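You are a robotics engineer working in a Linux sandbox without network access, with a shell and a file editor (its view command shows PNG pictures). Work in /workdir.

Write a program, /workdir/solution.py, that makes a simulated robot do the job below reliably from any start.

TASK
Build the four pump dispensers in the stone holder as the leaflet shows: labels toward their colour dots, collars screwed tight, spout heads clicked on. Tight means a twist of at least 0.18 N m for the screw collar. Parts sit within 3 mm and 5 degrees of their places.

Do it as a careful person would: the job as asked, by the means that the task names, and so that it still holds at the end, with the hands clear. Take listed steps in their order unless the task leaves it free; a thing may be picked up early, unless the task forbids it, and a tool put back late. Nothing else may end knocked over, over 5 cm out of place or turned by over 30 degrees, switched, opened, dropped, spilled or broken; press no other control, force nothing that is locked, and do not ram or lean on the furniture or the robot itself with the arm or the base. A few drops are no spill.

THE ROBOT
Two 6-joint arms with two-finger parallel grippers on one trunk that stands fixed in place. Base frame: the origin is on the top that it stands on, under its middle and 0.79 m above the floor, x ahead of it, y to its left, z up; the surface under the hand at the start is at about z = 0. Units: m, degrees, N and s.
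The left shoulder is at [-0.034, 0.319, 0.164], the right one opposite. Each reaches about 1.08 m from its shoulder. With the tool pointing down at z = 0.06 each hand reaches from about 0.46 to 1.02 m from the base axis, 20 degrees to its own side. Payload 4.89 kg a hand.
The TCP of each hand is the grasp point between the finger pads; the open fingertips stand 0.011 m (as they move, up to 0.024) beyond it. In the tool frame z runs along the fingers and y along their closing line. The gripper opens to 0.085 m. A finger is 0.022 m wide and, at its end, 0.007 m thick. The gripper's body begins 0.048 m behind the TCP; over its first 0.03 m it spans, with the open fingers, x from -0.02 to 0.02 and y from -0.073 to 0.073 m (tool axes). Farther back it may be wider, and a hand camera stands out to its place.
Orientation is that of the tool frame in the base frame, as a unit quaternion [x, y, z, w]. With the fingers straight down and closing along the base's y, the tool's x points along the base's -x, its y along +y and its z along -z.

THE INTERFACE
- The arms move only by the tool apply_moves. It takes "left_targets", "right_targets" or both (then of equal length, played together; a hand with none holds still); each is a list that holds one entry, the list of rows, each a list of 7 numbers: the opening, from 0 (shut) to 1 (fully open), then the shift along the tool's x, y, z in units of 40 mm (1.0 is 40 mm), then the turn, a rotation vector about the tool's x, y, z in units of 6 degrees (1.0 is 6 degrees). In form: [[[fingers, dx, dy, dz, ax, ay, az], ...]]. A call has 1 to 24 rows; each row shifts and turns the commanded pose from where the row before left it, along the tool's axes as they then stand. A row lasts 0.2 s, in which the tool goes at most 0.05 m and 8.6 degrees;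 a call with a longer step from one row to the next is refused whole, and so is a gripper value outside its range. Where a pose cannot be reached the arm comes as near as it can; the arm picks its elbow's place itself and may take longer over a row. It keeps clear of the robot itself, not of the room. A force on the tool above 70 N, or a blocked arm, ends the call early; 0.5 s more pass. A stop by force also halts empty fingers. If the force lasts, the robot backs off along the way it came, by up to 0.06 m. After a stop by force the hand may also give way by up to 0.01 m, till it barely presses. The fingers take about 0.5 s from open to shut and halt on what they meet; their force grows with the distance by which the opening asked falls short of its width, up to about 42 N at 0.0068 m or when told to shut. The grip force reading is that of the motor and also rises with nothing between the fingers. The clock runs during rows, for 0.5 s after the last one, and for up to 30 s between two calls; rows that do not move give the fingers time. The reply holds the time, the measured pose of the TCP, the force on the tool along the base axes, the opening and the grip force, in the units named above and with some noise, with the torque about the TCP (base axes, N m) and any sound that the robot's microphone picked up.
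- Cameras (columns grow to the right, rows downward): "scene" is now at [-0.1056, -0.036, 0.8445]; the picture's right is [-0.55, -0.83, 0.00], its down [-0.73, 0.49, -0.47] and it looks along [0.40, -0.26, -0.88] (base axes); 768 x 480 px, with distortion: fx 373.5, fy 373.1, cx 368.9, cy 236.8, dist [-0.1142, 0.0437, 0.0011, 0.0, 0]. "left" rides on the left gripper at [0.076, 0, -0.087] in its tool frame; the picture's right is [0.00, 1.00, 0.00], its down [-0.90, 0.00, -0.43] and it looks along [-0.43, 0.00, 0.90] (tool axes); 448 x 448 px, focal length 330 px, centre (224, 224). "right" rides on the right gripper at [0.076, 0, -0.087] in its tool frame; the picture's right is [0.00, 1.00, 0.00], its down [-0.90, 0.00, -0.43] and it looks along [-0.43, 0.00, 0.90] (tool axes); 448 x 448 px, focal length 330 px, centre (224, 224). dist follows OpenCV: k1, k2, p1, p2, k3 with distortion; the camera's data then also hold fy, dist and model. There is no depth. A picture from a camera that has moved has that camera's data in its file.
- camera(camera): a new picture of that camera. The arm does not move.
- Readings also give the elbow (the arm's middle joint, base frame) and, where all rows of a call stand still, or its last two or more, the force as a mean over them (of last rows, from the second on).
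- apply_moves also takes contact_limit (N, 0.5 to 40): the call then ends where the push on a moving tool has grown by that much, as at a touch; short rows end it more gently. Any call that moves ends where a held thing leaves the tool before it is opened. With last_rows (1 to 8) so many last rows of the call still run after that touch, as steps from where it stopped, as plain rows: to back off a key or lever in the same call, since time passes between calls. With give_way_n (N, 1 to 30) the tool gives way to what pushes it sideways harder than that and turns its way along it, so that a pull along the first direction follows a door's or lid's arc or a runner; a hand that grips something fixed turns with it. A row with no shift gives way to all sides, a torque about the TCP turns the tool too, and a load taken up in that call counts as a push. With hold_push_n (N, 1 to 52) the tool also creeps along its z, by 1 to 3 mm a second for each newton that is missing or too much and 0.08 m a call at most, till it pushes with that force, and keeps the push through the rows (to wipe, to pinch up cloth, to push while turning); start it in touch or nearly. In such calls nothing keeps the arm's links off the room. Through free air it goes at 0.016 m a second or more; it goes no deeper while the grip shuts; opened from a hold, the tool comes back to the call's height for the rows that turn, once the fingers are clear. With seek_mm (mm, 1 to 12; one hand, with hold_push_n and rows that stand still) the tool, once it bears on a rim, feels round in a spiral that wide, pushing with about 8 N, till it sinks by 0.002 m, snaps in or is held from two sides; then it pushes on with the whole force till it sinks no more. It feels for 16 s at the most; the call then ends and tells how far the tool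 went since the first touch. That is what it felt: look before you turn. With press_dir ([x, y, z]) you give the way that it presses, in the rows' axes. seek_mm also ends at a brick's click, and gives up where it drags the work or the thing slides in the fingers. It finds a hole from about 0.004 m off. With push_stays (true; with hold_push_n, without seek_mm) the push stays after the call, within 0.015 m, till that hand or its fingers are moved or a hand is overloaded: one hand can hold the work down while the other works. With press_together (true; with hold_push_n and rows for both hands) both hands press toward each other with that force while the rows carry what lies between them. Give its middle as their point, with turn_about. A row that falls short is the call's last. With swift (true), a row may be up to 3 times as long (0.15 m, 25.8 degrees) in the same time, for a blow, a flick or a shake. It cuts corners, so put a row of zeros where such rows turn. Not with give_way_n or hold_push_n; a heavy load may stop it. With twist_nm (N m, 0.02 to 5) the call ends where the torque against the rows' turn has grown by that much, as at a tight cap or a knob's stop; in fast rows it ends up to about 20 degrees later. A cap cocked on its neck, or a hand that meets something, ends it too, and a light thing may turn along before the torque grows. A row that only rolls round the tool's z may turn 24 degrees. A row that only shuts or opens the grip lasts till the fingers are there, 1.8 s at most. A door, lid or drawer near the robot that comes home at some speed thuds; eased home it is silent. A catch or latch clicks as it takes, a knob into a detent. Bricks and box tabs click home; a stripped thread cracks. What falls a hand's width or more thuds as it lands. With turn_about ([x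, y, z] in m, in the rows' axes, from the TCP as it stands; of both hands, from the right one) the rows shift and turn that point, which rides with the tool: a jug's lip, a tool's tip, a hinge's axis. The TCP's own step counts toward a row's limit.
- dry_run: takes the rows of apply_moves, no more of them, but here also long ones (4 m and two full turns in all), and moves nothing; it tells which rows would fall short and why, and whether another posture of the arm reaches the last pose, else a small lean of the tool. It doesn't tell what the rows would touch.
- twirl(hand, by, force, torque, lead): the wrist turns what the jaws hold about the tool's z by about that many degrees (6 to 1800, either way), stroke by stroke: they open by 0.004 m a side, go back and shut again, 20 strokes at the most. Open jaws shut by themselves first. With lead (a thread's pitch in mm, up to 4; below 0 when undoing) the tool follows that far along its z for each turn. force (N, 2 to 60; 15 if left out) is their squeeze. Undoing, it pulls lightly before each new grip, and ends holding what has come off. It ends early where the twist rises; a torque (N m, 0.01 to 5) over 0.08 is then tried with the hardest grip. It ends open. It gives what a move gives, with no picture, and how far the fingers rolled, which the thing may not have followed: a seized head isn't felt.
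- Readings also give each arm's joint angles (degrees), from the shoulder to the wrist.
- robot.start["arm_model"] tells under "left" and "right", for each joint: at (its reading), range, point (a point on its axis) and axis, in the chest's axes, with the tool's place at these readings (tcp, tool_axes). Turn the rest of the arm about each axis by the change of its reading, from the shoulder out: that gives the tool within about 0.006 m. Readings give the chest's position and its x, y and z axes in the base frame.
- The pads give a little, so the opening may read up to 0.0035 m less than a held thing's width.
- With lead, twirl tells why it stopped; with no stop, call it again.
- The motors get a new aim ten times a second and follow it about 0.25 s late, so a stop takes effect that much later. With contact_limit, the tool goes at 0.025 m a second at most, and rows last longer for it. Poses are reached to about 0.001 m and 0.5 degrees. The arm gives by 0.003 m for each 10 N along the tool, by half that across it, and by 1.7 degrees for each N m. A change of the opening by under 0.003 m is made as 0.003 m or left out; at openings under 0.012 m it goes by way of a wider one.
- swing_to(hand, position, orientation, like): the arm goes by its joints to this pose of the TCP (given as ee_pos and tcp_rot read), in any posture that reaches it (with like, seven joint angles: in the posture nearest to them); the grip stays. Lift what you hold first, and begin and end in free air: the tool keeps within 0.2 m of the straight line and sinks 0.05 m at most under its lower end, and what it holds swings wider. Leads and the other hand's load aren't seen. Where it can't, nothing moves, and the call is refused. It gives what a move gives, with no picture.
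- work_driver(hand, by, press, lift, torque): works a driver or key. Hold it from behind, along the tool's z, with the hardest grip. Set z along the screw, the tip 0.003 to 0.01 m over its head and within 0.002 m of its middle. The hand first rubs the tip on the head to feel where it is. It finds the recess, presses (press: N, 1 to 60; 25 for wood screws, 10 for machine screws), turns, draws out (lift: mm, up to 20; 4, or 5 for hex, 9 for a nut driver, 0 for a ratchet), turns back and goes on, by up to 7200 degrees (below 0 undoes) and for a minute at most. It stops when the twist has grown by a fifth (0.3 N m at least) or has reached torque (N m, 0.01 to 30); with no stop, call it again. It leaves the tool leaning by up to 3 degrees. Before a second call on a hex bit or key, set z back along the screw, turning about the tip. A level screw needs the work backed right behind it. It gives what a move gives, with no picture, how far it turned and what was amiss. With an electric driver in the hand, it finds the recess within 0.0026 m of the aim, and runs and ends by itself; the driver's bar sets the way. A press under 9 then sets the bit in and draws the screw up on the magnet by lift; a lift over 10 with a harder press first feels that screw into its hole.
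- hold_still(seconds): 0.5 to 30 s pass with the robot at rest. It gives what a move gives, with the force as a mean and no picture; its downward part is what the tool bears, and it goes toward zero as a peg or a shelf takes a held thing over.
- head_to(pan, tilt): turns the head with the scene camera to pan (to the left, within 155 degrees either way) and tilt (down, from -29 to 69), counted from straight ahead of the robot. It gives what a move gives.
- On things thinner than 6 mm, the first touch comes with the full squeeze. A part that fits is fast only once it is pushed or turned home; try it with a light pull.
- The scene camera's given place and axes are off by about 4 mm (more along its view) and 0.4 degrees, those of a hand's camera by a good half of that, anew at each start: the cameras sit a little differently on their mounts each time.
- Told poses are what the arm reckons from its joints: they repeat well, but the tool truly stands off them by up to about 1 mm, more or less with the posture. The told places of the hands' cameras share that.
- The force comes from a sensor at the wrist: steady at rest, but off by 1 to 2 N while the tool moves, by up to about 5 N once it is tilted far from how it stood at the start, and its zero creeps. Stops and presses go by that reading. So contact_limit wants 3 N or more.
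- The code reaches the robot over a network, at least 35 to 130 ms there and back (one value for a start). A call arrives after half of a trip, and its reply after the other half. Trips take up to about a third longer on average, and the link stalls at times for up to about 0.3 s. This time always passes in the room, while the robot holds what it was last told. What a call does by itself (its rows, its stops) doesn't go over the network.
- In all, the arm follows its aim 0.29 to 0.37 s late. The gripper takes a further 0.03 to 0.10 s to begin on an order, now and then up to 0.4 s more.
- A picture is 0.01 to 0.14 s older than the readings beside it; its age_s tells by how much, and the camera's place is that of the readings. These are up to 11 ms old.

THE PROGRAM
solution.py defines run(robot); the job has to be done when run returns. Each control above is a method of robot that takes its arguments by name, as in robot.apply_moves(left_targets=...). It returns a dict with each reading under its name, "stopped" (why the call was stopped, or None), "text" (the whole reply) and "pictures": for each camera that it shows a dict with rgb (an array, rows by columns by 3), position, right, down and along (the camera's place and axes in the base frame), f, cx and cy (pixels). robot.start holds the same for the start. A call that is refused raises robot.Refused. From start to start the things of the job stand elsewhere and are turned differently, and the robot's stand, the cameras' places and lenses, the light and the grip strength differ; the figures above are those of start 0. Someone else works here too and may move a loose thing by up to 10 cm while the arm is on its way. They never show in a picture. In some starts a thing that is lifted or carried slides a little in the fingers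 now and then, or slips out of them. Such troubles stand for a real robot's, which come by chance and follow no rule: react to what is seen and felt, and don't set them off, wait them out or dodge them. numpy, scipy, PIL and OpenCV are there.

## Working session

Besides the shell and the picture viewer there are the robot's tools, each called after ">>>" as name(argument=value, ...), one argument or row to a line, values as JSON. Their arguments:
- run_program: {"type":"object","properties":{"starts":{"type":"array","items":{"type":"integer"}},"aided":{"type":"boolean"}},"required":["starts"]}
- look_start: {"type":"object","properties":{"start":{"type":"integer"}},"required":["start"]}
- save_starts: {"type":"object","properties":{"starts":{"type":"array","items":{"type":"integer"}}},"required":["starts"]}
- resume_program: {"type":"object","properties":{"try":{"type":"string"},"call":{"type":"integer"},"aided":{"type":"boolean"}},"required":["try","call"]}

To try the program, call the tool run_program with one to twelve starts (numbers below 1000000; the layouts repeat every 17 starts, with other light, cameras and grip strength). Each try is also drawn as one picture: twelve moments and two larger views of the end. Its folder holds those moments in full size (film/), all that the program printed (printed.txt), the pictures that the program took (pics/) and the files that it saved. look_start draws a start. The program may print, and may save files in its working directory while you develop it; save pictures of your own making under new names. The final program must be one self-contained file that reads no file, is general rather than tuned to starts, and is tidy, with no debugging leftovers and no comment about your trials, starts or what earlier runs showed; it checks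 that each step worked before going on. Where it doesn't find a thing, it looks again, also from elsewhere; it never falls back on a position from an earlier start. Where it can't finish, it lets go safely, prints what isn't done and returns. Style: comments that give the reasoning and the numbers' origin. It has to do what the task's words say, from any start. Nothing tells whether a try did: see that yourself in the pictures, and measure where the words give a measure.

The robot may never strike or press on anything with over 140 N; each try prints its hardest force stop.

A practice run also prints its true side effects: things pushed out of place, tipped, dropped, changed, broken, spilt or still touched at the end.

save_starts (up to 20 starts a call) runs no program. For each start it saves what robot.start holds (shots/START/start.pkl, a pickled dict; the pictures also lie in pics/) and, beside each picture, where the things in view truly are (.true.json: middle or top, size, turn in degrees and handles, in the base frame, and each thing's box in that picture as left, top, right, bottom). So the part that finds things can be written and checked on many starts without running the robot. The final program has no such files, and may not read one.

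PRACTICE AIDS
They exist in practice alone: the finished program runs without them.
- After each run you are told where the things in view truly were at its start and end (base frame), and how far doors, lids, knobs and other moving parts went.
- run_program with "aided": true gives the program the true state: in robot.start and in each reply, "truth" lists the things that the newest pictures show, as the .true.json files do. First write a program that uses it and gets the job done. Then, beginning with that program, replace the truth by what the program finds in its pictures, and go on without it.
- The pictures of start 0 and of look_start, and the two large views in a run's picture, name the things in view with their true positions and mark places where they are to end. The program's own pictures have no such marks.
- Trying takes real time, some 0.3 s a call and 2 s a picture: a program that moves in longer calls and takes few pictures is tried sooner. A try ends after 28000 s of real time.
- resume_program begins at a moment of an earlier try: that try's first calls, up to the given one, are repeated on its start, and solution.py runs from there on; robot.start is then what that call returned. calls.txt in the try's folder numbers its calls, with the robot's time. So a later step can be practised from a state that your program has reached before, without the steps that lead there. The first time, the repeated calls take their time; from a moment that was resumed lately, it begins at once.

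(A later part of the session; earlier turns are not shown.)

```bash
cd /workdir; ls; wc -l src/*; cat dev/mk.sh; cat dev/x_fast.py; cat dev/trace.py; cat dev/notable.sh; ls runs | tail -20
```

```text
__pycache__
dev
pics
runs
shots
solution.py
src
src_v1
src_v2
src_v3
start0
tmp
  156 src/a_geometry.py
  238 src/b_room.py
  181 src/c_things.py
  395 src/d_eyes.py
  360 src/e_job.py
  423 src/f_steps.py
 1753 total
#!/bin/bash
# mk.sh [extra files]: builds solution.py from src plus the given development files
cd /workdir; cat src/[a-f]_*.py "$@" > solution.py; python3 -m py_compile solution.py && echo built

def _no_tighten(self, pocket):
    self.tight[pocket] = True
Job.tighten = _no_tighten


# ===== development trace: not part of the final program =====
import pickle as _pickle, time as _time, inspect as _inspect
np.set_printoptions(precision=1, suppress=True, linewidth=220)
_LOG, _NAMES = [], {'stone holder': 'holder', 'square bottle': 'bottle', 'dip tube pump': 'pump', 'screw collar': 'collar', 'spout head': 'head'}
_S = {'job': None, 'truth': [], 't0': _time.time(), 'c0': _time.process_time()}
class _Robot:
    def __init__(s, robot): s.r = robot; s.start = robot.start; s.Refused = robot.Refused; s.calls = 0; s.time = 0
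    def __getattr__(s, name):
        def call(**k):
            s.calls += 1
            d = getattr(s.r, name)(**k)
            s.time = d.get('time', s.time)
            if name == 'camera': _S['truth'] = d.get('truth', [])
            else:
                extra = [l[:110] for l in d['text'].split('\n') if l and not l.startswith(('left_', 'right_', 'chest', 'head pan', 'time')) and 'joints allow' not in l and 'stops so far' not in l and 'changed by as much' not in l]
                if d.get('stopped') and 'changed by as much' not in str(d['stopped']): extra.append(str(d['stopped'])[:150])
                if extra: print('      #%d t%.0f %s %s' % (s.calls, s.time, name, extra))
            return d
        return call
def _tag(): return '#%d t%.0f' % (_S['job'].robot.calls, _S['job'].robot.time)
def _desc(t): return 'None' if t is None else '%s %s y%.0f%s' % (t.kind, t.p * 1e3, t.direction, '' if t.axes[2, 2] > 0.9995 else ' tilt%.0f' % np.degrees(np.arccos(np.clip(t.axes[2, 2], -1, 1))))
def _err(t):
    if t is None: return ''
    c = t.at(0, -0.010 * (t.kind == 'head'), HEIGHT[t.kind] / 2)
    T = [x for x in _S['truth'] if _NAMES.get(x['name']) == t.kind and np.linalg.norm(np.array(x['centre']) - c) < 0.03]
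    if not T: return ' (no truth)' if _S['truth'] else ''
    x = min(T, key=lambda x: np.linalg.norm(np.array(x['centre']) - c))
    return ' ERR %s%s%s' % ((c - x['centre']) * 1e3, '' if t.kind in ROUND else ' %.0f' % wrap(t.yaw - x['yaw']), ' truetilt %d' % x['tilt'] if x['tilt'] else '')
def _state(t): return t and dict(kind=t.kind, p=t.p.copy(), axes=t.axes.copy(), pocket=t.pocket, shape=t.shape)
def _wrap(owner, name, after=None, before=None):
    f = owner[name] if isinstance(owner, dict) else getattr(owner, name)
    def g(*a, **k):
        if before: before(*a, **k)
        t = _time.process_time(); r = f(*a, **k); _S['dt'] = _time.process_time() - t
        if after: after(r, *a, **k)
        return r
    if isinstance(owner, dict): owner[name] = g
    else: setattr(owner, name, g)
def _took(pic, cam):
    pic.n = len(_LOG); arm = cam.arm
    _LOG.append(dict(cam.data, truth=_S['truth'], hand=arm.hand, tcp=arm.p.copy(), axes=arm.axes.copy(), width=arm.width, q=arm.q.copy(), mount=(cam.place, cam.axes),
                     load=_state(arm.load), things=[_state(t) for t in _S['job'].things()], call=_S['job'].robot.calls, tag=_inspect.stack()[2].function))
_wrap(Camera, 'take', _took)
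_G = globals()
_wrap(_G, 'measure', lambda r, t, P, O: print('    measure pic%s %s%s' % ([p.n for p in P], _desc(t) + ' -> NONE' if r is None else '%s moved %s %.0f sc %.2f' % (t.kind, (r.p - t.p) * 1e3, wrap(r.direction - t.direction), P[-1].share_of(r, O)), _err(r or t))))
_wrap(_G, 'in_hand', lambda r, t, P, c: print('    in_hand pic%d %s%s' % (P.n, 'NONE' if r is None else 'moved %s turn %s sc %.2f' % (P.hand[0].axes @ (r.p - t.p) * 1e3, Rotation.from_matrix(r.axes @ t.axes.T).as_rotvec(degrees=True), r.score), _err((r or t).carried_by(P.hand[0].p, P.hand[0].axes)))))
_wrap(_G, 'search', lambda r, poses, P, *a: print('  search %s pic%s %.0fs' % (poses[0].kind, [p.n for p in P], _S['dt']), ''.join('\n      %s sc %.2f' % (_desc(t), t.score) for t in r)))
_wrap(_G, 'read_bottle', lambda r, b, P, O: print('    read', _desc(b), b.faced, None if b.colour is None else (b.colour * 100).astype(int)))
_wrap(_G, 'read_dots', lambda r, h, P, O: print('    dots', _desc(h), _err(h), None if r is None else (r * 100).astype(int).tolist()))
_wrap(Job, 'pick', before=lambda j, p: print('PICK', _tag(), p.hand, _desc(p.thing), 'heading %.0f lean %.0f cost %.0f ->' % (p.heading, p.lean, p.cost), p.goal.pocket, _desc(p.goal), 'cpu %.0f real %.0f' % (_time.process_time() - _S['c0'], _time.time() - _S['t0'])))
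_wrap(Job, 'straighten', before=lambda j, h: print('STRAIGHTEN', _tag(), _desc(h)))
_wrap(Arm, 'seek', lambda r, a, f: print('    seek', _tag(), a.p * 1e3))
_wrap(Job, 'tighten', before=lambda j, k: print('TIGHTEN', _tag(), k))
_wrap(Job, 'screwing_plan', lambda p, j, c: print('    screw', p and (p.hand, p.heading, round(p.cost))))
_wrap(Job, 'gauge', lambda r, j, a, c, ax: print('    gauge rise %.1f' % ((r - j.home('collar', c.pocket).p[2]) * 1e3)))
_wrap(Job, 'free_spots', lambda r, j: print('    spots', [(s[:2] * 1e3).astype(int).tolist() for s in r]))
_wrap(Job, 'tidy_up', before=lambda j: print('  TIDY', _tag(), j.arms[j.hand].p * 1e3))
_wrap(Job, 'quarter_turn', before=lambda j, a: print('  QUARTER', _tag()))
_wrap(Arm, 'feel', lambda r, a, p, axes, force, o=None: print('    feel %s %s off %s f %s w %.1f' % (_tag(), r, (a.p - p) * 1e3, a.force, a.width * 1e3)))
_run = run
def run(robot):
    init = Job.__init__
    def hook(j, r): _S['job'] = j; init(j, r); print('cameras', {h: (round(c.score, 2), (c.place - CAMERA_PLACE) * 1e3) for h, c in j.cameras.items()})
    Job.__init__ = hook
    try: _run(_Robot(robot))
    finally:
        _pickle.dump(_LOG, open('log.pkl', 'wb')); print('END', _tag(), 'cpu %.0f real %.0f' % (_time.process_time() - _S['c0'], _time.time() - _S['t0']))
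#!/bin/bash
# notable.sh run : only lines that are out of the ordinary
grep -v "changed by as much\|^    feel.*False\|^    read\|heard: snap\|strokes: [0-9]'\]$\|rose to the torque\|^    screw\|gauge rise -\?0\." /workdir/runs/$1/printed.txt | cut -c1-${2:-160} \
| grep -v "measure.*moved \[ *-\?[0-2]\.[0-9]* *-\?[0-2]\.[0-9]* *-\?[0-3]\.[0-9]* *\].*sc \(0.[6789]\|1.0\).*\(ERR \[ *-\?[01]\.. *-\?[01]\.. *-\?[01]\.. *\]\( -\?[0-2]\)\?\( truetilt 1\)\?\|no truth)\|[0-9]\)$" \
| grep -v "in_hand.*moved \[ *-\?[01]\.[0-9]* *-\?[01]\.[0-9]* *-\?0\.[0-9]* *\] turn \[ *-\?[01]\.[0-9]* *-\?[01]\.[0-9]* *-\?[012]\.[0-9]* *\] sc 0.[6789].\( ERR \[ *-\?[01]\.. *-\?[01]\.. *-\?[01]\.. *\]\( -\?[0-2]\)\?\( truetilt 1\)\?\| (no truth)\)\?$" \
| grep -v "^    feel.*True off \[ *-\?[01]\.. *-\?[01]\.. *\([5678]\|15\|16\)\.. *\]"
008_start12
009_start12
010_start12
011_start12
012_start12
013_start14
014_start14
015_start12
016_start0
017_start0
018_start13
018_start3
019_start14
019_start7
020_start0
020_start3
021_start0
021_start13
022_start13
023_start3
```

```bash
cd /workdir; cat src/a_geometry.py src/b_room.py
```

```text
import copy
import functools

import numpy as np
import cv2
from scipy.ndimage import maximum_filter, minimum_filter
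from scipy.optimize import linear_sum_assignment
from scipy.spatial.transform import Rotation

UP = np.array([0.0, 0.0, 1.0])


class Trouble(Exception):
    """A step did not work out as it should."""


class Missing(Trouble):
    """A part is no longer where it was thought to be."""

    def __init__(self, thing, text):
        super().__init__(text)
        self.thing = thing


def turn(axis, degrees):
    """Rotation matrices about "x", "y" or "z", one for each of the angles."""
    i, j = {"x": (1, 2), "y": (2, 0), "z": (0, 1)}[axis]
    angle = np.radians(degrees)
    m = np.zeros(np.shape(angle) + (3, 3))
    m[..., 3 - i - j, 3 - i - j] = 1
    m[..., i, i] = m[..., j, j] = np.cos(angle)
    m[..., j, i] = np.sin(angle)
    m[..., i, j] = -m[..., j, i]
    return m


def wrap(degrees, period=360):
    return (degrees + period / 2) % period - period / 2


def bearing(v):
    return np.degrees(np.arctan2(v[..., 1], v[..., 0]))


def unit(v):
    return v / np.maximum(np.linalg.norm(v, axis=-1, keepdims=True), 1e-12)


def transposed(m):
    return np.swapaxes(m, -1, -2)


def apply(m, v):
    return (m @ np.asarray(v, float)[..., None])[..., 0]


def grid(*axes):
    """All combinations of the given values, as one flat array for each axis."""
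    return [a.ravel() for a in np.meshgrid(*axes, indexing="ij")]


# ---------------------------------------------------------------------------------------------
# The arms. Lengths and joint ranges are those of robot.start["arm_model"]. The left arm is the
# mirror image of the right one. Joints: base, shoulder, elbow and three of the wrist (degrees).
# ---------------------------------------------------------------------------------------------
SHOULDER = np.array([0.06, -0.42, 0.164])   # where the right arm's first two axes cross
UPPER_ARM, FOREARM, WRIST, TOOL = 0.425, 0.392, 0.100, 0.242
UPPER_SIDE, FORE_SIDE, WRIST_SIDE = 0.138, 0.007, 0.134   # offsets from the arm's plane
# The joint ranges, less a few degrees. The elbow and the second wrist joint also stay off their
# straight positions, where small steps of the tool would ask for large ones of the joints.
JOINT_MIN = np.array([-166, -92, 12, -60, 25, -171])
JOINT_MAX = np.array([166, 108, 160, 268, 155, 171])
DOWN = np.diag([-1.0, 1.0, -1.0])
MIRROR = {"right": np.eye(3), "left": np.diag([1.0, -1.0, 1.0])}


def pointing(heading, lean=0.0):
    """The tool pointing down with its camera toward heading; with lean the wrist falls back,
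    away from the camera's side. The fingers always close along a level line."""
    return turn("z", heading - 180.0) @ DOWN @ turn("y", lean)


def forward(hand, q):
    """The corners of the arm from the shoulder to the TCP, and the tool's axes."""
    q = np.asarray(q, float)
    side = np.array([0.0, 1.0, 0.0])
    pitch = turn("y", q[..., 1] + q[..., 2] - q[..., 3])
    axes = pitch @ turn("x", 90 - q[..., 4]) @ DOWN @ turn("z", q[..., 5])
    elbow = UPPER_ARM * turn("y", q[..., 1])[..., 2]
    wrist = elbow + FOREARM * turn("y", q[..., 1] + q[..., 2])[..., 2]
    centre = wrist + WRIST_SIDE * side + WRIST * pitch[..., 0]
    corners = np.stack([0 * elbow, 0 * elbow + UPPER_SIDE * side, elbow + UPPER_SIDE * side,
                        elbow + FORE_SIDE * side, wrist + FORE_SIDE * side,
                        wrist + WRIST_SIDE * side, centre, centre + TOOL * axes[..., 2]], -2)
    base, m = turn("z", q[..., 0]), MIRROR[hand]
    return (corners @ transposed(base) + SHOULDER) @ m, m @ base @ axes @ m


def inverse(hand, p, axes):
    """The elbow-up joint angles for these tool poses; NaN where there are none."""
    m = MIRROR[hand]
    p, axes = np.asarray(p, float) @ m, m @ axes @ m
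    centre = p - TOOL * axes[..., 2] - SHOULDER
    with np.errstate(invalid="ignore", divide="ignore"):
        q0 = bearing(centre) - np.degrees(np.arcsin(WRIST_SIDE / np.hypot(centre[..., 0], centre[..., 1])))
        back = turn("z", -q0)
        centre, axes = apply(back, centre), back @ axes
        roll = np.degrees(np.arcsin(axes[..., 1, 2]))
        pitch = np.degrees(np.arctan2(-axes[..., 0, 2], -axes[..., 2, 2]))
        q5 = bearing((transposed(turn("y", pitch) @ turn("x", roll) @ DOWN) @ axes)[..., 0])
        wrist = centre - WRIST * turn("y", pitch)[..., 0]
        bend = np.arccos((wrist[..., 0] ** 2 + wrist[..., 2] ** 2 - UPPER_ARM ** 2 - FOREARM ** 2)
                         / (2 * UPPER_ARM * FOREARM))
    q1 = np.degrees(np.arctan2(wrist[..., 0], wrist[..., 2])
                    - np.arctan2(FOREARM * np.sin(bend), UPPER_ARM + FOREARM * np.cos(bend)))
    q2 = np.degrees(bend)
    return np.stack([wrap(q0), q1, q2, wrap(q1 + q2 - pitch - 104) + 104, 90 - roll, q5], -1)


def fingertip(width):
    """How far the fingertips stand beyond the TCP: they swing on 60 mm links, from the given
    0.011 m when open to 0.024 m when nearly shut."""
    return np.sqrt(0.060 ** 2 - (width / 2 - 0.005) ** 2) - 0.0358


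def hand_balls(width):
    """Balls (x, y, z, radius; tool frame) that cover a hand: the two fingers first."""
    tip, half = fingertip(width), width / 2
    finger = [(x, half + 0.004, tip - 0.004, 0.004) for x in (-0.007, 0, 0.007)]
    finger += [(x, half + 0.006, tip - 0.015, 0.006) for x in (-0.005, 0.005)]
    finger += [(0, half + 0.010, tip - 0.030, 0.011), (0, half + 0.016, tip - 0.048, 0.017)]
    knuckle = [(0, 0.042 + half / 3, -0.066, 0.020), (0, 0.022, -0.070, 0.022)]
    mirrored = lambda balls: balls + [(x, -y, z, r) for x, y, z, r in balls]
    body = [(0, 0, -0.100, 0.040), (0, 0, -0.135, 0.040), (-0.040, 0, -0.095, 0.026),
            (0.050, 0, -0.110, 0.015), (0.082, 0, -0.100, 0.024)]   # the last: bracket and camera
    return np.array(mirrored(finger) + mirrored(knuckle) + body)


FINGER_BALLS = 14
# Balls along the links: from corner, to corner, radius, places between the two corners.
LINKS = [(0, 1, 0.062, (0.5, 0.96)),                        # shoulder housing
         (1, 2, 0.063, (-0.047,)),                          # its heel, 0.02 m past the axis
         (1, 2, 0.055, np.linspace(0.1, 0.9, 8)),           # upper arm
         (2, 3, 0.064, (0, 0.5, 1)),                        # elbow
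         (3, 4, 0.045, np.linspace(0.12, 0.9, 9)),          # forearm
         (4, 5, 0.048, (0, 0.5, 1)), (5, 6, 0.048, (-0.2, 0.5, 1)), (6, 7, 0.045, (-0.1, 0.17, 0.33))]
LINK_OF_BALL = np.array([k for k, link in enumerate(LINKS) for _ in link[3]])
LINK_RADII = np.array([LINKS[k][2] for k in LINK_OF_BALL])
LINK_WEIGHTS = np.array([(1 - t) * np.eye(8)[a] + t * np.eye(8)[b] for a, b, _, ts in LINKS for t in ts])


def robot_balls(hand, q, tool_balls):
    """Centres (for each posture) and radii of the balls that cover an arm and its hand."""
    corners, axes = forward(hand, q)
    at_tool = corners[..., 7:, :] + tool_balls[:, :3] @ transposed(axes)
    return np.concatenate([LINK_WEIGHTS @ corners, at_tool], -2), np.append(LINK_RADII, tool_balls[:, 3])


# ---------------------------------------------------------------------------------------------
# The room, as far as the arms must keep off it, and paths through it.
# ---------------------------------------------------------------------------------------------
def block(middle, half_x, half_y, top, yaw=0.0, corner=0.0, bottom=-1.0):
    """An upright prism with rounded corners."""
    return (middle[0], middle[1], np.cos(np.radians(yaw)), np.sin(np.radians(yaw)),
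            half_x, half_y, corner, bottom, top)


def post(middle, radius, top, bottom=-1.0):
    return block(middle, radius, radius, top, corner=radius, bottom=bottom)


def distances(points, blocks):
    """Signed distance from each point to the nearest of the blocks."""
    if not len(blocks):
        return np.ones(points.shape[:-1])
    x, y, c, s, half_x, half_y, corner, bottom, top = np.array(blocks, np.float32).T[..., None]
    outside = lambda a, b: (np.sqrt(np.maximum(a, 0) ** 2 + np.maximum(b, 0) ** 2)
                            + np.minimum(np.maximum(a, b), 0))
    nearest = []
    # In batches that fit the processor's cache.
    for px, py, z in np.array_split(points.reshape(-1, 3).T.astype(np.float32, "C"), points.size * len(blocks) // 60000 + 1, 1):
        dx, dy = px - x, py - y
        a, b = abs(c * dx + s * dy) - half_x + corner, abs(c * dy - s * dx) - half_y + corner
        nearest.append(outside(outside(a, b) - corner, np.maximum(bottom - z, z - top)).min(0))
    return np.concatenate(nearest).reshape(points.shape[:-1])


def gaps(centres, radii, other_centres, other_radii):
    """The narrowest gap between two sets of balls."""
    squares = ((centres ** 2).sum(-1)[..., None] + (other_centres ** 2).sum(-1)[..., None, :]
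               - 2 * centres @ transposed(other_centres))
    return (np.sqrt(np.maximum(squares, 0)) - radii[:, None] - other_radii).min((-1, -2))


# The far side of the bench holds the leaflet, which leans back from x = 0.47 m, and other
# people's bottles, up to 0.27 m high; the wall comes at 0.69 m. All of it is taken as one stair.
BACKDROP = [block((x + 1, 0), 1, 3, top) for x, top in
            ((0.475, 0.06), (0.505, 0.21), (0.550, 0.285), (0.660, 2.0))]
RIM = 0.016       # clears the rim of a tray
CLUTTER = 0.055   # trays, the rack, a brush, a pack of wipes: only fingers go lower than this
CEILING = 0.115   # no loose part is higher, wherever somebody may have put it since we looked
# Out of the other arm's way: the left arm over its own side, the right one upright and turned back.
PARKED = {"left": np.array([-8.0, -20, 110, 90, 90, 0]), "right": np.array([160.0, 5, 25, 30, 90, 0])}
OTHER = {"left": "right", "right": "left"}


class Room:
    def __init__(self, scene_camera):
        # The robot refuses to come nearer than about 0.1 m to the axis of a base.
        self.bases = {hand: [post(SHOULDER @ m, 0.100, 0.12), post(SHOULDER @ m, 0.088, 0.245)]
                      for hand, m in MIRROR.items()}
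        self.fixed = BACKDROP + [post((0, 0), 0.055, 0.17)]
        for t in np.linspace(0, 1, 6):   # the mast, up to the scene camera
            p = (1 - t) * np.array([-0.02, 0, 0.22]) + t * scene_camera
            self.fixed.append(post(p, 0.05 + 0.02 * t, p[2] + 0.08, p[2] - 0.08))
        self.random = np.random.default_rng(0)

    def leeway(self, hand, q, tool_balls, blocks, other_q, level=CEILING):
        """By how much (m) each posture clears everything, beyond the margins; below 0 it is out.
        All stays above the level; in close work, under the ceiling, the fingers may go lower."""
        shape, q, close = np.shape(q)[:-1], np.reshape(q, (-1, 6)), level < CEILING
        with np.errstate(invalid="ignore"):
            valid = np.all((q >= JOINT_MIN) & (q <= JOINT_MAX), -1)
        result, q = np.full(len(q), -1.0), q[valid]
        centres, radii = robot_balls(hand, q, tool_balls)
        link = np.append(LINK_OF_BALL, np.full(len(tool_balls), len(LINKS)))
        finger = np.isin(np.arange(len(link)), len(LINK_OF_BALL) + np.arange(FINGER_BALLS))
        shoulder, upper, fore, wrist, tool = link < 2, link < 3, link == 4, link > 4, link == len(LINKS)
        margin = np.where(shoulder, 0.003, np.where(finger, 0.0015, 0.006) if close else 0.012)
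        floor = np.where(shoulder | (finger & close), -1, level)
        other = robot_balls(OTHER[hand], other_q, hand_balls(0.085))
        # With the wrist over the base's own offset circle, the base would have to whip round.
        corners = forward(hand, q)[0]
        off_axis = np.linalg.norm((corners[:, 6] - corners[:, 0])[:, :2], axis=-1)
        result[valid] = np.min([
            (distances(centres, blocks) - radii - margin).min(-1),
            (distances(centres, self.fixed + self.bases[OTHER[hand]]) - radii - 0.003).min(-1),
            (distances(centres[:, wrist], self.bases[hand]) - radii[wrist] - 0.003).min(-1),
            (centres[..., 2] - radii - floor).min(-1),
            gaps(centres, radii, *other) - 0.025,
            gaps(centres[:, wrist], radii[wrist], centres[:, upper], radii[upper]) - 0.022,
            gaps(centres[:, tool], radii[tool], centres[:, fore], radii[fore]) - 0.010,
            off_axis - 0.160], 0)
        return result.reshape(shape)

    def path(self, hand, start, goal, tool_balls, blocks, other_q):
        """Postures from start to goal with clear joint-linear moves between them, or None."""
        leeway = lambda q: self.leeway(hand, q, tool_balls, blocks, other_q)
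        # An arm that stands a little too near something may still leave.
        allowed = max(min(leeway(start), 0) - 0.002, -0.05)
        length = lambda a, b: np.abs((b - a) * [0.8, 0.8, 0.5, 0.3, 0.3, 0.1]).sum(-1)

        def clear(a, b):
            way = np.linspace(a, b, int(length(a, b) / 1.2) + 2)   # steps of about 0.02 m
            need = allowed * np.clip(1 - length(start, way) / 15, 0, 1) - 0.002
            return all((leeway(way[part]) >= need[part]).all() for part in (np.s_[::5], np.s_[:]))

        if clear(start, goal):
            return [start, goal]
        # The shoulder housing turns with the base: what stands in its way bars every path.
        housing = robot_balls(hand, np.linspace(start, goal, 60), tool_balls)[0][:, LINK_OF_BALL.searchsorted(1) - 1]
        if (distances(housing, blocks) < LINK_RADII[0]).any():
            return None
        # Try random stops on the way, the least roundabout first, and stops with the arm drawn in.
        vias = start + self.random.uniform(-0.1, 1.1, (300, 1)) * (goal - start)
        change = self.random.normal(0, 1, (300, 3)) * [12, 25, 35] * self.random.uniform(0.2, 1, (300, 1))
        vias[:, :3] += change
        vias[:, 3] += change[:, 1] + change[:, 2]   # keeps the tool's lean
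        vias[:, 5] = start[5] + self.random.uniform(0, 1, 300) * (goal[5] - start[5])
        vias = vias[leeway(vias) > 0.005]
        vias = list(vias[np.argsort(length(start, vias) + length(vias, goal))])
        drawn_in = [np.array([q[0], -24, 54, 30, 90, 0]) for q in (start, goal)]
        from_start, to_goal = [], []
        for batch in (vias[:12], drawn_in, vias[12:60]):
            pairs = []
            for via in batch:
                first, last = clear(start, via), clear(via, goal)
                if first and last:
                    return [start, via, goal]
                pairs += [(via, b) for b in to_goal if first] + [(a, via) for a in from_start if last]
                from_start += [via] * first
                to_goal += [via] * last
            pairs.sort(key=lambda w: length(start, w[0]) + length(*w) + length(w[1], goal))
            for a, b in pairs[:40]:
                if clear(a, b):
                    return [start, a, b, goal]
        return None


class Arm:
    """One arm: its readings and its simple moves."""
    FULL = 0.085   # the gripper's widest opening

    def __init__(self, robot, hand):
        self.robot, self.hand = robot, hand
        self.opening = self.FULL   # as last asked
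        self.load = None           # the thing in the fingers, in the tool's frame
        self.read(robot.start)

    def read(self, reply):
        reading = lambda name: np.array(reply[f"{self.hand}_{name}"], float)
        self.p, self.axes = reading("ee_pos"), Rotation.from_quat(reading("tcp_rot")).as_matrix()
        self.q = np.delete(reading("joint angles"), 2)   # the third of the seven is a dummy
        self.width, self.force, self.torque = float(reading("gripper_width")), reading("wrist_force"), reading("moment")
        self.reply = reply
        return reply

    def rows(self, points, axes, opening=None):
        """Rows that lead from the measured pose through these poses."""
        points, axes = np.vstack([self.p, points]), np.concatenate([[self.axes], axes])
        back = transposed(axes[:-1])
        shifts = apply(back, np.diff(points, axis=0)) / 0.04
        turns = Rotation.from_matrix(back @ axes[1:]).as_rotvec(degrees=True) / 6
        fingers = np.full(len(shifts), (self.opening if opening is None else opening) / self.FULL)
        return np.column_stack([fingers, shifts, turns]).tolist()

    def still(self, count=1, opening=None):
        return [[(self.opening if opening is None else opening) / self.FULL] + [0.0] * 6] * count

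    def play(self, rows, **options):
        self.opening = rows[-1][0] * self.FULL
        return self.read(self.robot.apply_moves(**{f"{self.hand}_targets": [rows]}, **options))

    def grip(self, opening):
        self.play(self.still(1, opening))
        return self.width

    def stopped(self):
        """Whether the last move was cut short; if the load has left the fingers, says so instead."""
        stop = bool(self.reply["stopped"])
        # Fingers that have begun to close may yet have it by a thinner part; a pump's stem is 8 mm.
        if self.load and self.width < GRIP[self.load.kind][0] - 0.003 and self.grip(0) < 0.004:
            lost, self.load = self.load.carried_by(self.p, self.axes), None
            raise Missing(lost, f"a {lost.kind} slipped out of the fingers")
        return stop

    def rows_to(self, p, axes, step, opening=None):
        swing = Rotation.from_matrix(self.axes.T @ axes).as_rotvec()
        count = int(max(np.linalg.norm(p - self.p) / step, np.degrees(np.linalg.norm(swing)) / 7.5)) + 1
        t = np.arange(1, count + 1)[:, None] / count
        return self.rows(self.p + t * (p - self.p), self.axes @ Rotation.from_rotvec(t * swing).as_matrix(), opening)

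    def move(self, rows):
        """Plays rows through free air, where nothing should stop them."""
        self.play(rows)
        if self.stopped():
            raise Trouble(f"the {self.hand} arm was stopped: {self.reply['stopped']}")

    def line(self, p, axes=None, step=0.035, opening=None):
        """Goes straight to a pose; the last row lets the arm, which lags, come to rest."""
        rows = self.rows_to(p, self.axes if axes is None else axes, step, opening) + self.still(1, opening)
        for i in range(0, len(rows), 24):
            self.move(rows[i:i + 24])

    def feel(self, p, axes, force, opening=None):
        """Goes slowly toward a pose; tells whether it met this force on the way."""
        step = max(0.005, np.linalg.norm(p - self.p) / 22)
        self.play(self.rows_to(p, axes, step, opening) + self.still(1, opening), contact_limit=force)
        return self.stopped()

    def approach(self, p, axes, opening=None):
        """Goes down among things to a pose, ready to stop at a touch, and takes out what error is left."""
        if self.feel(p, axes, 8, opening):
            raise Trouble(f"the {self.hand} hand met something on its way down")
        if np.linalg.norm(self.p - p) > 0.003:
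            raise Trouble(f"the {self.hand} arm does not get where it should")
        if np.linalg.norm(self.p - p) > 0.0004:
            self.line(p, axes)

    def seek(self, force):
        """Bearing on a rim, feels round for the hole and pushes down into it."""
        self.play(self.still(2), hold_push_n=force, seek_mm=3, press_dir=(-UP @ self.axes).tolist())
        self.stopped()

    def follow(self, path, opening=None):
        """Follows joint-linear moves by rows of at most 0.04 m and 7.5 degrees."""
        way = np.concatenate([np.linspace(a, b, 100) for a, b in zip(path, path[1:])])
        corners, axes = forward(self.hand, way)
        shift = np.linalg.norm(np.diff(corners[:, 7], axis=0), axis=-1)
        swing = np.degrees(Rotation.from_matrix(transposed(axes[:-1]) @ axes[1:]).magnitude())
        done = np.append(0, np.cumsum(np.maximum(shift / 0.04, swing / 7.5) + 1e-6))
        marks = np.append(np.linspace(0, done[-1], int(done[-1]) + 2)[1:], done[-1])   # the last twice: to rest
        corners, axes = forward(self.hand, np.column_stack([np.interp(marks, done, q) for q in way.T]))
        for i in range(0, len(marks), 24):
            self.move(self.rows(corners[i:i + 24, 7], axes[i:i + 24], opening))

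    def twirl(self, **options):
        self.read(self.robot.twirl(hand=self.hand, **options))
        self.opening = self.width

    def swing(self, q):
        corners, axes = forward(self.hand, q)
        self.read(self.robot.swing_to(hand=self.hand, position=corners[7].tolist(), like=np.insert(q, 2, 0).tolist(),
                                      orientation=Rotation.from_matrix(axes).as_quat().tolist()))
```

```bash
cd /workdir; cat src/c_things.py; sed -n 1,200p src/d_eyes.py
```

```text
# ---------------------------------------------------------------------------------------------
# The parts of the set, as measured in close pictures (m). Each has its origin in the middle of
# its foot, z up, and its front (dots, label, spout) toward its own -y.
# ---------------------------------------------------------------------------------------------
POCKET_X = (-0.102, -0.034, 0.034, 0.102)
POCKET_FLOOR, HOLDER_TOP, DOT_Y = 0.010, 0.032, -0.033
HEIGHT = {"holder": HOLDER_TOP, "bottle": 0.093, "pump": 0.102, "collar": 0.017, "head": 0.020}
# Height of a part's foot over the bottle's foot when it is home.
HOME = {"bottle": 0.0, "pump": 0.023, "collar": 0.081, "head": 0.1125}
STEPS = ("bottle", "pump", "collar", "head")   # the leaflet's order
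ROUND = ("pump", "collar")
# Width between the pads, opening to come down with, and the height over the part's foot that the
# pads stay above: a bottle is held by its upper body, a pump by the boss over its flange.
GRIP = {"bottle": (0.044, 0.060, 0.048), "pump": (0.0135, 0.034, 0.0735),
        "collar": (0.030, 0.046, 0.003), "head": (0.020, 0.036, 0.003)}
TRAY = 0.006                                   # height of a tray's floor
AXIS = (0, 0)


def ring(radius, z, middle=AXIS):
    """A circle on a level face: a hole's rim or a dot."""
    return post(middle, radius, z, z), "t"


# Each shape is a list of blocks, with those of their edges that show in a picture:
# t the top rim, o only so much of it as is outline, b the bottom rim, s the outline of the sides.
SHAPES = {
    "holder": [(block(AXIS, 0.140, 0.043, HOLDER_TOP, 0, 0.005, 0), "t")]
              + [(block((x, 0), 0.0246, 0.0246, HOLDER_TOP, 0, 0.008, HOLDER_TOP), "t") for x in POCKET_X]
              + [ring(0.0058, HOLDER_TOP, (x, DOT_Y)) for x in POCKET_X],
    "bottle": [(block(AXIS, 0.0218, 0.0218, 0.074, 0, 0.0058, 0), "bs"),
               (block(AXIS, 0.0211, 0.0211, 0.076, 0, 0.007, 0.074), "o"),
               (post(AXIS, 0.0111, 0.093, 0.076), "t"), ring(0.0089, 0.093)],
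    "pump": [(post(AXIS, 0.0025, 0.036, 0), "bs"), (post(AXIS, 0.005, 0.0455, 0.036), ""),        # tube, cone
             (post(AXIS, 0.0074, 0.0693, 0.0455), "bs"), (post(AXIS, 0.0116, 0.072, 0.0693), "tb"),   # body, flange
             (post(AXIS, 0.0067, 0.0826, 0.072), "os"),                                           # boss
             (post(AXIS, 0.004, 0.100, 0.0826), "s"), (post(AXIS, 0.0033, 0.1017, 0.100), "o")],  # stem
    "collar": [(post(AXIS, 0.0151, 0.0142, 0), "obs"), (post(AXIS, 0.01425, 0.017, 0.0142), "t"),
               ring(0.0073, 0.017), ring(0.012, 0)],
    "head": [(post(AXIS, 0.0099, 0.019, 0.001), "s"), (post(AXIS, 0.0091, 0.020, 0.019), "t"),
             (post(AXIS, 0.0091, 0.001, 0), "b"), ring(0.0045, 0),
             (block((0, -0.0197), 0.0036, 0.0102, 0.018, 0, 0.001, 0.0135), "obs")],
    # The light grey sides of the two open finger pads, in the tool's frame.
    "pads": [(block((0.011, y), 0.00005, 0.00255, 0.0078, 0, 0, -0.0263), "tbs") for y in (-0.04685, 0.04685)]}
# Balls (x, y, z, radius) that cover a part that is carried or lies on its side.
BALLS = {"bottle": [(x, y, z, 0.019) for x in (-0.008, 0.008) for y in (-0.008, 0.008) for z in (0.019, 0.05)],
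         "pump": [(0, 0, z, r) for z, r in ((0.003, 0.003), (0.014, 0.005), (0.028, 0.006), (0.045, 0.009), (0.065, 0.012))],
         "collar": [(0, 0, 0.015, 0.017)],
         "head": [(0, 0, 0.012, 0.012), (0, -0.022, 0.014, 0.009)]}


@functools.lru_cache(None)
def outline(solid):
    """Points around a block, a millimetre apart or 120 in all, the outward directions there, and
    the closed line that they lie on."""
    x, y, _, _, half_x, half_y, corner, _, _ = solid
    angle = np.radians(np.add.outer([0, 90, 180, 270], np.linspace(0, 90, 10)).ravel())
    centres = np.repeat([[1, 1], [-1, 1], [-1, -1], [1, -1]], 10, 0) * [half_x - corner, half_y - corner]
    loop = centres + corner * np.column_stack([np.cos(angle), np.sin(angle)]) + [x, y]
    loop, angle = np.vstack([loop, loop[:1]]), np.append(angle, 2 * np.pi)
    length = np.append(0, np.cumsum(np.linalg.norm(np.diff(loop, axis=0), axis=1)))
    count = min(int(length[-1] / 0.001) + 1, 120)
    marks = (np.arange(count) + 0.5) * length[-1] / count
    angle, zero = np.interp(marks, length, angle), np.zeros(count)
    return (np.column_stack([np.interp(marks, length, c) for c in loop.T] + [zero]),
            np.column_stack([np.cos(angle), np.sin(angle), zero]), loop)


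def pinch_depth(kind):
    """How far beyond the TCP the pads pinch a part: 6 mm from their tips."""
    return fingertip(GRIP[kind][0]) - 0.006


def hand_shape(width):
    """What the hand's camera sees of the fingers, in the tool's frame."""
    tip, half, shape = fingertip(width), width / 2, []
    for side in (-1, 1):
        shape += [(block((0, side * (half + 0.0037)), 0.011, 0.0037, tip - 0.001, 0, 0, tip - 0.0375), ""),
                  (block((0, side * (half + 0.011)), 0.007, 0.004, tip - 0.009, 0, 0, tip - 0.040), ""),
                  (block((0, side * (half + 0.030)), 0.014, 0.026, tip - 0.039, 0, 0, -0.080), "")]
    return shape + [(block(AXIS, 0.020, 0.040, -0.054, 0, 0, -0.080), "")]


class Thing:
    def __init__(self, kind, p, yaw=0.0, axes=None):
        self.kind, self.p = kind, np.array(p, float)
        self.axes = turn("z", yaw) if axes is None else axes
        self.pocket = None              # of a part that is in the holder, or is to go there
        self.colour = None              # of a bottle
        self.faced = kind != "bottle"   # whether we know which side is its front
        self.shape = SHAPES.get(kind)
        self.barred = ()                # headings at which the fingers met something beside it
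        self.score = 0.0                # the share of its edges that the pictures showed

    @property
    def yaw(self):
        return bearing(self.axes[:, 0])

    @property
    def upright(self):
        return self.axes[2, 2] > 0.9

    @property
    def lying(self):
        return abs(self.axes[2, 2]) < 0.9

    @property
    def direction(self):
        """The bearing of its axis if it lies, else its yaw."""
        return bearing(self.axes[:, 2]) if self.lying else self.yaw

    @property
    def heights(self):
        corners = np.vstack([outline(b)[0] + z * UP for b, _ in SHAPES[self.kind] for z in b[7:]])
        return self.p[2] + corners @ self.axes[2]

    @property
    def floor(self):
        return self.heights.min()

    @property
    def middle(self):
        return self.at(0, 0, HEIGHT.get(self.kind, 0) / 2)

    def at(self, x, y, z):
        return self.p + self.axes @ (x, y, z)

    def moved(self, p, axes):
        """A copy of this thing in another pose."""
        other = copy.copy(self)
        other.p, other.axes = np.array(p, float), axes
        return other

    def turned(self, swing=np.eye(3), shift=0.0):
        """A copy, turned about its middle and shifted."""
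        return self.moved(self.middle + shift + swing @ (self.p - self.middle), swing @ self.axes)

    def carried_by(self, p, axes):
        """From a tool's frame to the room."""
        return self.moved(p + axes @ self.p, axes @ self.axes)

    def seen_from(self, p, axes):
        """From the room to a tool's frame."""
        return self.moved(axes.T @ (self.p - p), axes.T @ self.axes)

    def depth(self, points):
        """How deep these points lie inside it; below 0 outside."""
        return -distances((points - self.p) @ self.axes, [b for b, _ in self.shape if b[8] > b[7]])

    def overlaps(self, other):
        """Whether the two would stand in one another."""
        return other.depth(np.array([self.middle, self.at(0, 0, 0.85 * HEIGHT[self.kind])])).max() > -0.005

    def blocks(self):
        """The room that it takes."""
        if not self.upright:
            balls = [(self.at(x, y, z), r) for x, y, z, r in BALLS[self.kind]]
            return [post(p, r, p[2] + r) for p, r in balls]
        return [block(self.at(x, y, 0), half_x, half_y, self.p[2] + top, self.yaw, corner, self.p[2] + bottom)
                for (x, y, _, _, half_x, half_y, corner, bottom, top), _ in self.shape if top > bottom]


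def rest_poses(kind, fallen=False):
    """The ways in which a thing stands, or may lie after a fall, with its middle over the origin.
    Its floor is put halfway between the bench and a tray."""
    # Tilt, turn about its own axis, height of its middle, and the turn after which it looks the same.
    ways = {"holder": [(0, 0, 0.013, 180)],
            "bottle": [(0, 0, 0.0465, 90), (90, 0, 0.022, 360)],
            "pump": [(0, 0, 0.057, 1), (82.5, 0, 0.009, 360), (104, 0, 0.0165, 360)],   # on its tube or its stem
            "collar": [(0, 0, 0.0085, 1), (180, 0, 0.0085, 1), (90, 0, 0.015, 180)],
            "head": [(0, 0, 0.010, 360), (180, 0, 0.010, 360), (90, 78, 0.010, 360), (90, -78, 0.010, 360)]}[kind]
    poses = []
    for tilt, roll, height, span in ways[1:] if fallen else ways[:1]:
        for yaw in np.arange(0, span, 4 if kind == "holder" else 5 if kind == "pump" else 10):
            axes = turn("z", yaw) @ turn("x", tilt) @ turn("z", roll)
            poses.append(Thing(kind, (height + TRAY / 2) * UP - HEIGHT[kind] / 2 * axes[:, 2], axes=axes))
            if kind == "pump" and not fallen:   # the rack hides its tube
                poses[-1].shape = SHAPES[kind][2:]
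    return poses


# ---------------------------------------------------------------------------------------------
# Seeing. A part is found and measured by laying the edges of its shape over those of pictures.
# ---------------------------------------------------------------------------------------------
CAMERA_PLACE = np.array([0.076, 0.0, -0.087])                              # as given, tool frame
CAMERA_AXES = turn("y", -25.5) @ np.array([[0, -1, 0], [1, 0, 0], [0, 0, 1.0]])   # right, down, along
SURE = 0.5          # a thing is there if this share of its edges is; clutter gives up to about 0.45
CLEAR_EDGE = 0.06   # change of brightness per pixel, as a share of it, that counts as a full edge
# Spots on each thing that are dark or pale in any light: holes, black and white plastic, stone.
TONES = {"holder": ("pale", [(x, y, HOLDER_TOP) for x in (-0.068, 0, 0.068) for y in (-0.03, 0.03)]),
         "bottle": ("dark", [(0, 0, 0.093)]), "pump": ("pale", [(0, 0, 0.072), (0, 0, 0.095)]),
         "collar": ("dark", [(0, 0, 0.015)]), "head": ("dark", [(0, 0, 0.012), (0, -0.022, 0.016)])}
SIGHT = np.append([0.0015, 0.003, 0.005, 0.008], np.arange(0.012, 0.16, 0.005))   # steps along a ray


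def shape_edges(shape, eye):
    """Points on the edges of a shape as seen from the eye, and the edges' directions."""
    points, directions = [], []
    for solid, shown in shape:
        around, outward, loop = outline(solid)
        bottom, top = solid[7:]
        facing = ((eye - around) * outward).sum(1) > 0
        for letter, z, part in (("t", top, np.s_[:]), ("b", bottom, np.s_[:]), ("o", top, facing != (eye[2] > top))):
            if letter in shown:
                points.append(around[part] + z * UP)
                directions.append(np.cross(UP, outward[part]))
        if "s" in shown and facing.any():
            off = wrap(bearing(loop - eye[:2]) - bearing(solid[:2] - eye[:2]))
            heights = np.arange(bottom + 0.001, top - 0.0005, 0.001)
            for x, y in loop[[off.argmin(), off.argmax()]]:
                points.append([x, y, 0] + np.outer(heights, UP))
                directions.append(np.tile(UP, (len(heights), 1)))
    return np.vstack(points), np.vstack(directions)


class View:
    """What a hand's camera has in sight from p; hand lists the fingers and their load."""

    def __init__(self, data, p, axes, hand):
        self.f, self.centre, self.size = data["f"], np.array([data["cx"], data["cy"]]), len(data["rgb"])
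        self.p, self.axes, self.hand = p, axes, hand

    def project(self, points):
        v = (points - self.p) @ self.axes
        return self.centre - 0.5 + self.f * v[..., :2] / np.maximum(v[..., 2:], 0.01)

    def pixels(self, points):
        """Rows and columns; what lies outside the picture comes to its border, which is not free."""
        pixels = np.rint(self.project(points)).clip(0, self.size - 1).astype(int)
        return pixels[..., 1], pixels[..., 0]

    def faces(self, thing):
        """Whether the thing is in the picture or near its border."""
        return abs(self.project(thing.middle) - self.centre).max() < 0.75 * self.size

    def shows(self, points, things, framed=True):
        """Which of the points lie in the picture with none of the things in front of them."""
        pixels = self.project(points)
        shown = ((pixels > 4) & (pixels < self.size - 5)).all(-1) | (not framed)
        sight = unit(self.p - points)
        for thing in things:
            if shown.any():
                ray = points[shown, None] + SIGHT[:, None] * sight[shown, None]
                shown[shown] = thing.depth(ray).max(-1) < 0.0002
        return shown

    def free(self):
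        """Where the camera sees past the hand, worked out for squares of four pixels."""
        v, u = grid(*[np.arange(2.0, self.size, 4)] * 2)
        rays = unit(np.column_stack([u - self.centre[0], v - self.centre[1], 0 * u + self.f])) @ self.axes.T
        return self.shows(self.p + 0.19 * rays, self.hand).reshape(self.size // 4, -1).repeat(4, 0).repeat(4, 1)

    def edges(self, thing, others, spacing=2.0, framed=True):
        """The thing's edge points in sight, about so many pixels apart, and their normals in
        the picture."""
        points, directions = shape_edges(thing.shape, (self.p - thing.p) @ thing.axes)
        points, directions = thing.p + points @ thing.axes.T, directions @ thing.axes.T
        pixels = self.project(points)
        steps = np.minimum(np.linalg.norm(np.diff(pixels, axis=0), axis=1), spacing)
        keep = np.diff(np.append(0, np.cumsum(steps)) // spacing, prepend=-1) > 0
        keep[keep] = self.shows(points[keep], [thing] + near(thing, others), framed)
        along = unit(self.project(points[keep] + 0.0001 * directions[keep]) - pixels[keep])
        return points[keep], along[:, ::-1] * [1, -1]


class Picture(View):
    def __init__(self, data, p, axes, hand):
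        super().__init__(data, p, axes, hand)
        self.rgb = data["rgb"].astype(np.float32)
        smooth = cv2.GaussianBlur(self.rgb, (0, 0), 0.7)
        self.slopes = [cv2.Scharr(smooth, -1, *d, scale=1 / 32) for d in ((1, 0), (0, 1))]
        # Edges are judged against the brightness around them; the added share keeps grain out.
        self.level = cv2.GaussianBlur(self.rgb.mean(-1), (0, 0), 3) + 0.25 * np.median(self.rgb.mean(-1)) + 4
        self.maps = {}

    def bench(self):
        """How bright the bench is, which fills most of the picture."""
        return np.median(self.rgb.max(-1)[self.free])

    def tones(self):
        """Where the picture is dark and where it is pale."""
        smooth = cv2.blur(self.rgb, (3, 3))
        most, least = smooth.max(-1), smooth.min(-1)
        return {"dark": minimum_filter(most, 5) < 0.65 * self.bench,
                "pale": maximum_filter((least > 0.6 * self.bench) & (least > 0.65 * most), 5)}

    @staticmethod
    def sample(image, pixels, smooth=cv2.INTER_LINEAR):
        flat = pixels.reshape(len(pixels), -1, 2).astype(np.float32)
        values = cv2.remap(image, flat, None, smooth, borderMode=cv2.BORDER_REPLICATE)
        return values.reshape(pixels.shape[:-1] + image.shape[2:])

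    @staticmethod
    def strength(dx, dy, nx, ny):
        """How strongly the colours change along a normal, and along it only."""
        size = lambda v: np.sqrt((v * v).mean(-1))
        return size(dx * nx + dy * ny) - 0.7 * size(dx * ny - dy * nx)

    def edge_maps(self, slack):
        """For eight directions, how clear an edge there is within so many pixels."""
        if slack not in self.maps:
            angles = np.arange(8, dtype=np.float32) * np.pi / 8
            maps = np.array([self.strength(*self.slopes, np.cos(a), np.sin(a)) / self.level for a in angles])
            maps = maximum_filter(np.clip(maps / CLEAR_EDGE, 0, 1), (1, 2 * slack + 1, 2 * slack + 1))
            self.maps[slack] = maps - 0.5 * np.roll(maps, 4, 0)   # print has edges every way
        return self.maps[slack]

    def nearest_edges(self, points, normals, reach):
        """For each point, the offset (pixels) along its normal to the best edge, and how clear it is."""
        offsets = np.arange(-reach, reach + 0.1, 0.25)
        pixels = self.project(points)
        line = pixels[:, None] + offsets[:, None] * normals[:, None]
        dx, dy = (self.sample(slope, line, cv2.INTER_CUBIC) for slope in self.slopes)
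        strength = self.strength(dx, dy, normals[:, None, :1], normals[:, None, 1:])
        strength = strength / self.sample(self.level, pixels)[:, None] / CLEAR_EDGE
        before, here, after = strength[:, :-2], strength[:, 1:-1], strength[:, 2:]
        peaks = np.where((here >= before) & (here > after), np.maximum(here, 0), 0)
        best = np.arange(len(points)), (np.sqrt(peaks) * (1 - 0.6 * (offsets[1:-1] / reach) ** 2)).argmax(1)
        bend = np.maximum(2 * here[best] - before[best] - after[best], 1e-6)
        between = np.clip(0.5 * (after[best] - before[best]) / bend, -0.5, 0.5)
        return offsets[1:-1][best[1]] + 0.25 * between, np.minimum(peaks[best], 1)

    def share_of(self, thing, others):
        """The share of the thing's edges that the picture shows where they should be."""
        points, normals = self.edges(thing, others + self.hand)
        if len(points) < 12:
            return 0.0
        offsets, clear = self.nearest_edges(points, normals, 2.5)
        return np.mean(clear * (abs(offsets) < 1.25))

    def colours_at(self, points, thing, others):
        """The colours of those points on a thing that are in sight."""
        return self.rgb[self.pixels(points[self.shows(points, [thing] + near(thing, others) + self.hand)])]


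def near(thing, others):
    """Those of the others that are near enough to hide some of the thing."""
    span = lambda t: 0.14 if t.kind in ("holder", "rack", "hand") else 0.07
    return [t for t in others if np.linalg.norm((t.p - thing.p)[:2]) < span(t) + span(thing)]


def fit(thing, pictures, others, spread, frame=np.eye(3), pivot=None, reaches=(3, 2.5, 2, 1.5, 1.5)):
    """The thing, moved till its edges lie on those in the pictures. spread tells how far off it
    may be: three shifts (m) and three turns (degrees) along the frame's axes. An edge is looked
    for within reach (pixels), which narrows from round to round."""
    spread = np.append(spread[:3], np.radians(spread[3:]))
    pivot = thing.middle if pivot is None else pivot
    change, first = np.zeros(6), thing
    for reach in reaches:
        slopes, offsets, weights = [], [], []
        for picture in pictures:
            points, normals = picture.edges(thing, others + picture.hand)
            if len(points):
                offset, clear = picture.nearest_edges(points, normals, reach)
                arms = points - pivot - frame @ change[:3]
                moves = [np.broadcast_to(a, arms.shape) for a in frame.T] + [np.cross(a, arms) for a in frame.T]
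                shifts = picture.project(points + 1e-5 * np.array(moves)) - picture.project(points)
                slopes.append((shifts * normals).sum(-1).T / 1e-5)
                offsets.append(offset)
                weights.append(clear)
        if sum(map(len, offsets)) < 12:
            return None
        slopes, offsets, clear = np.vstack(slopes) * spread, np.concatenate(offsets), np.concatenate(weights)
        step, prior = np.zeros(6), change / np.maximum(spread, 1e-9)
        for _ in range(6):   # neighbouring points err alike: four of them weigh as one of 0.5 pixels
            weight = clear / (1 + ((offsets - slopes @ step) / (0.4 * reach)) ** 2) ** 2
            step = np.linalg.solve(slopes.T * weight @ slopes + np.eye(6), slopes.T @ (weight * offsets) - prior)
        change = change + step * spread
        swing = Rotation.from_rotvec(frame @ change[3:]).as_matrix()
        thing = first.moved(pivot + frame @ change[:3] + swing @ (first.p - pivot), swing @ first.axes)
    thing.score = np.mean(clear * (abs(offsets - slopes @ step) < 1))
    return thing


def match(thing, pictures, others, shifts, slack, held=False):
    """How well the pictures show the thing, give or take slack (m), at each of these shifts from
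```

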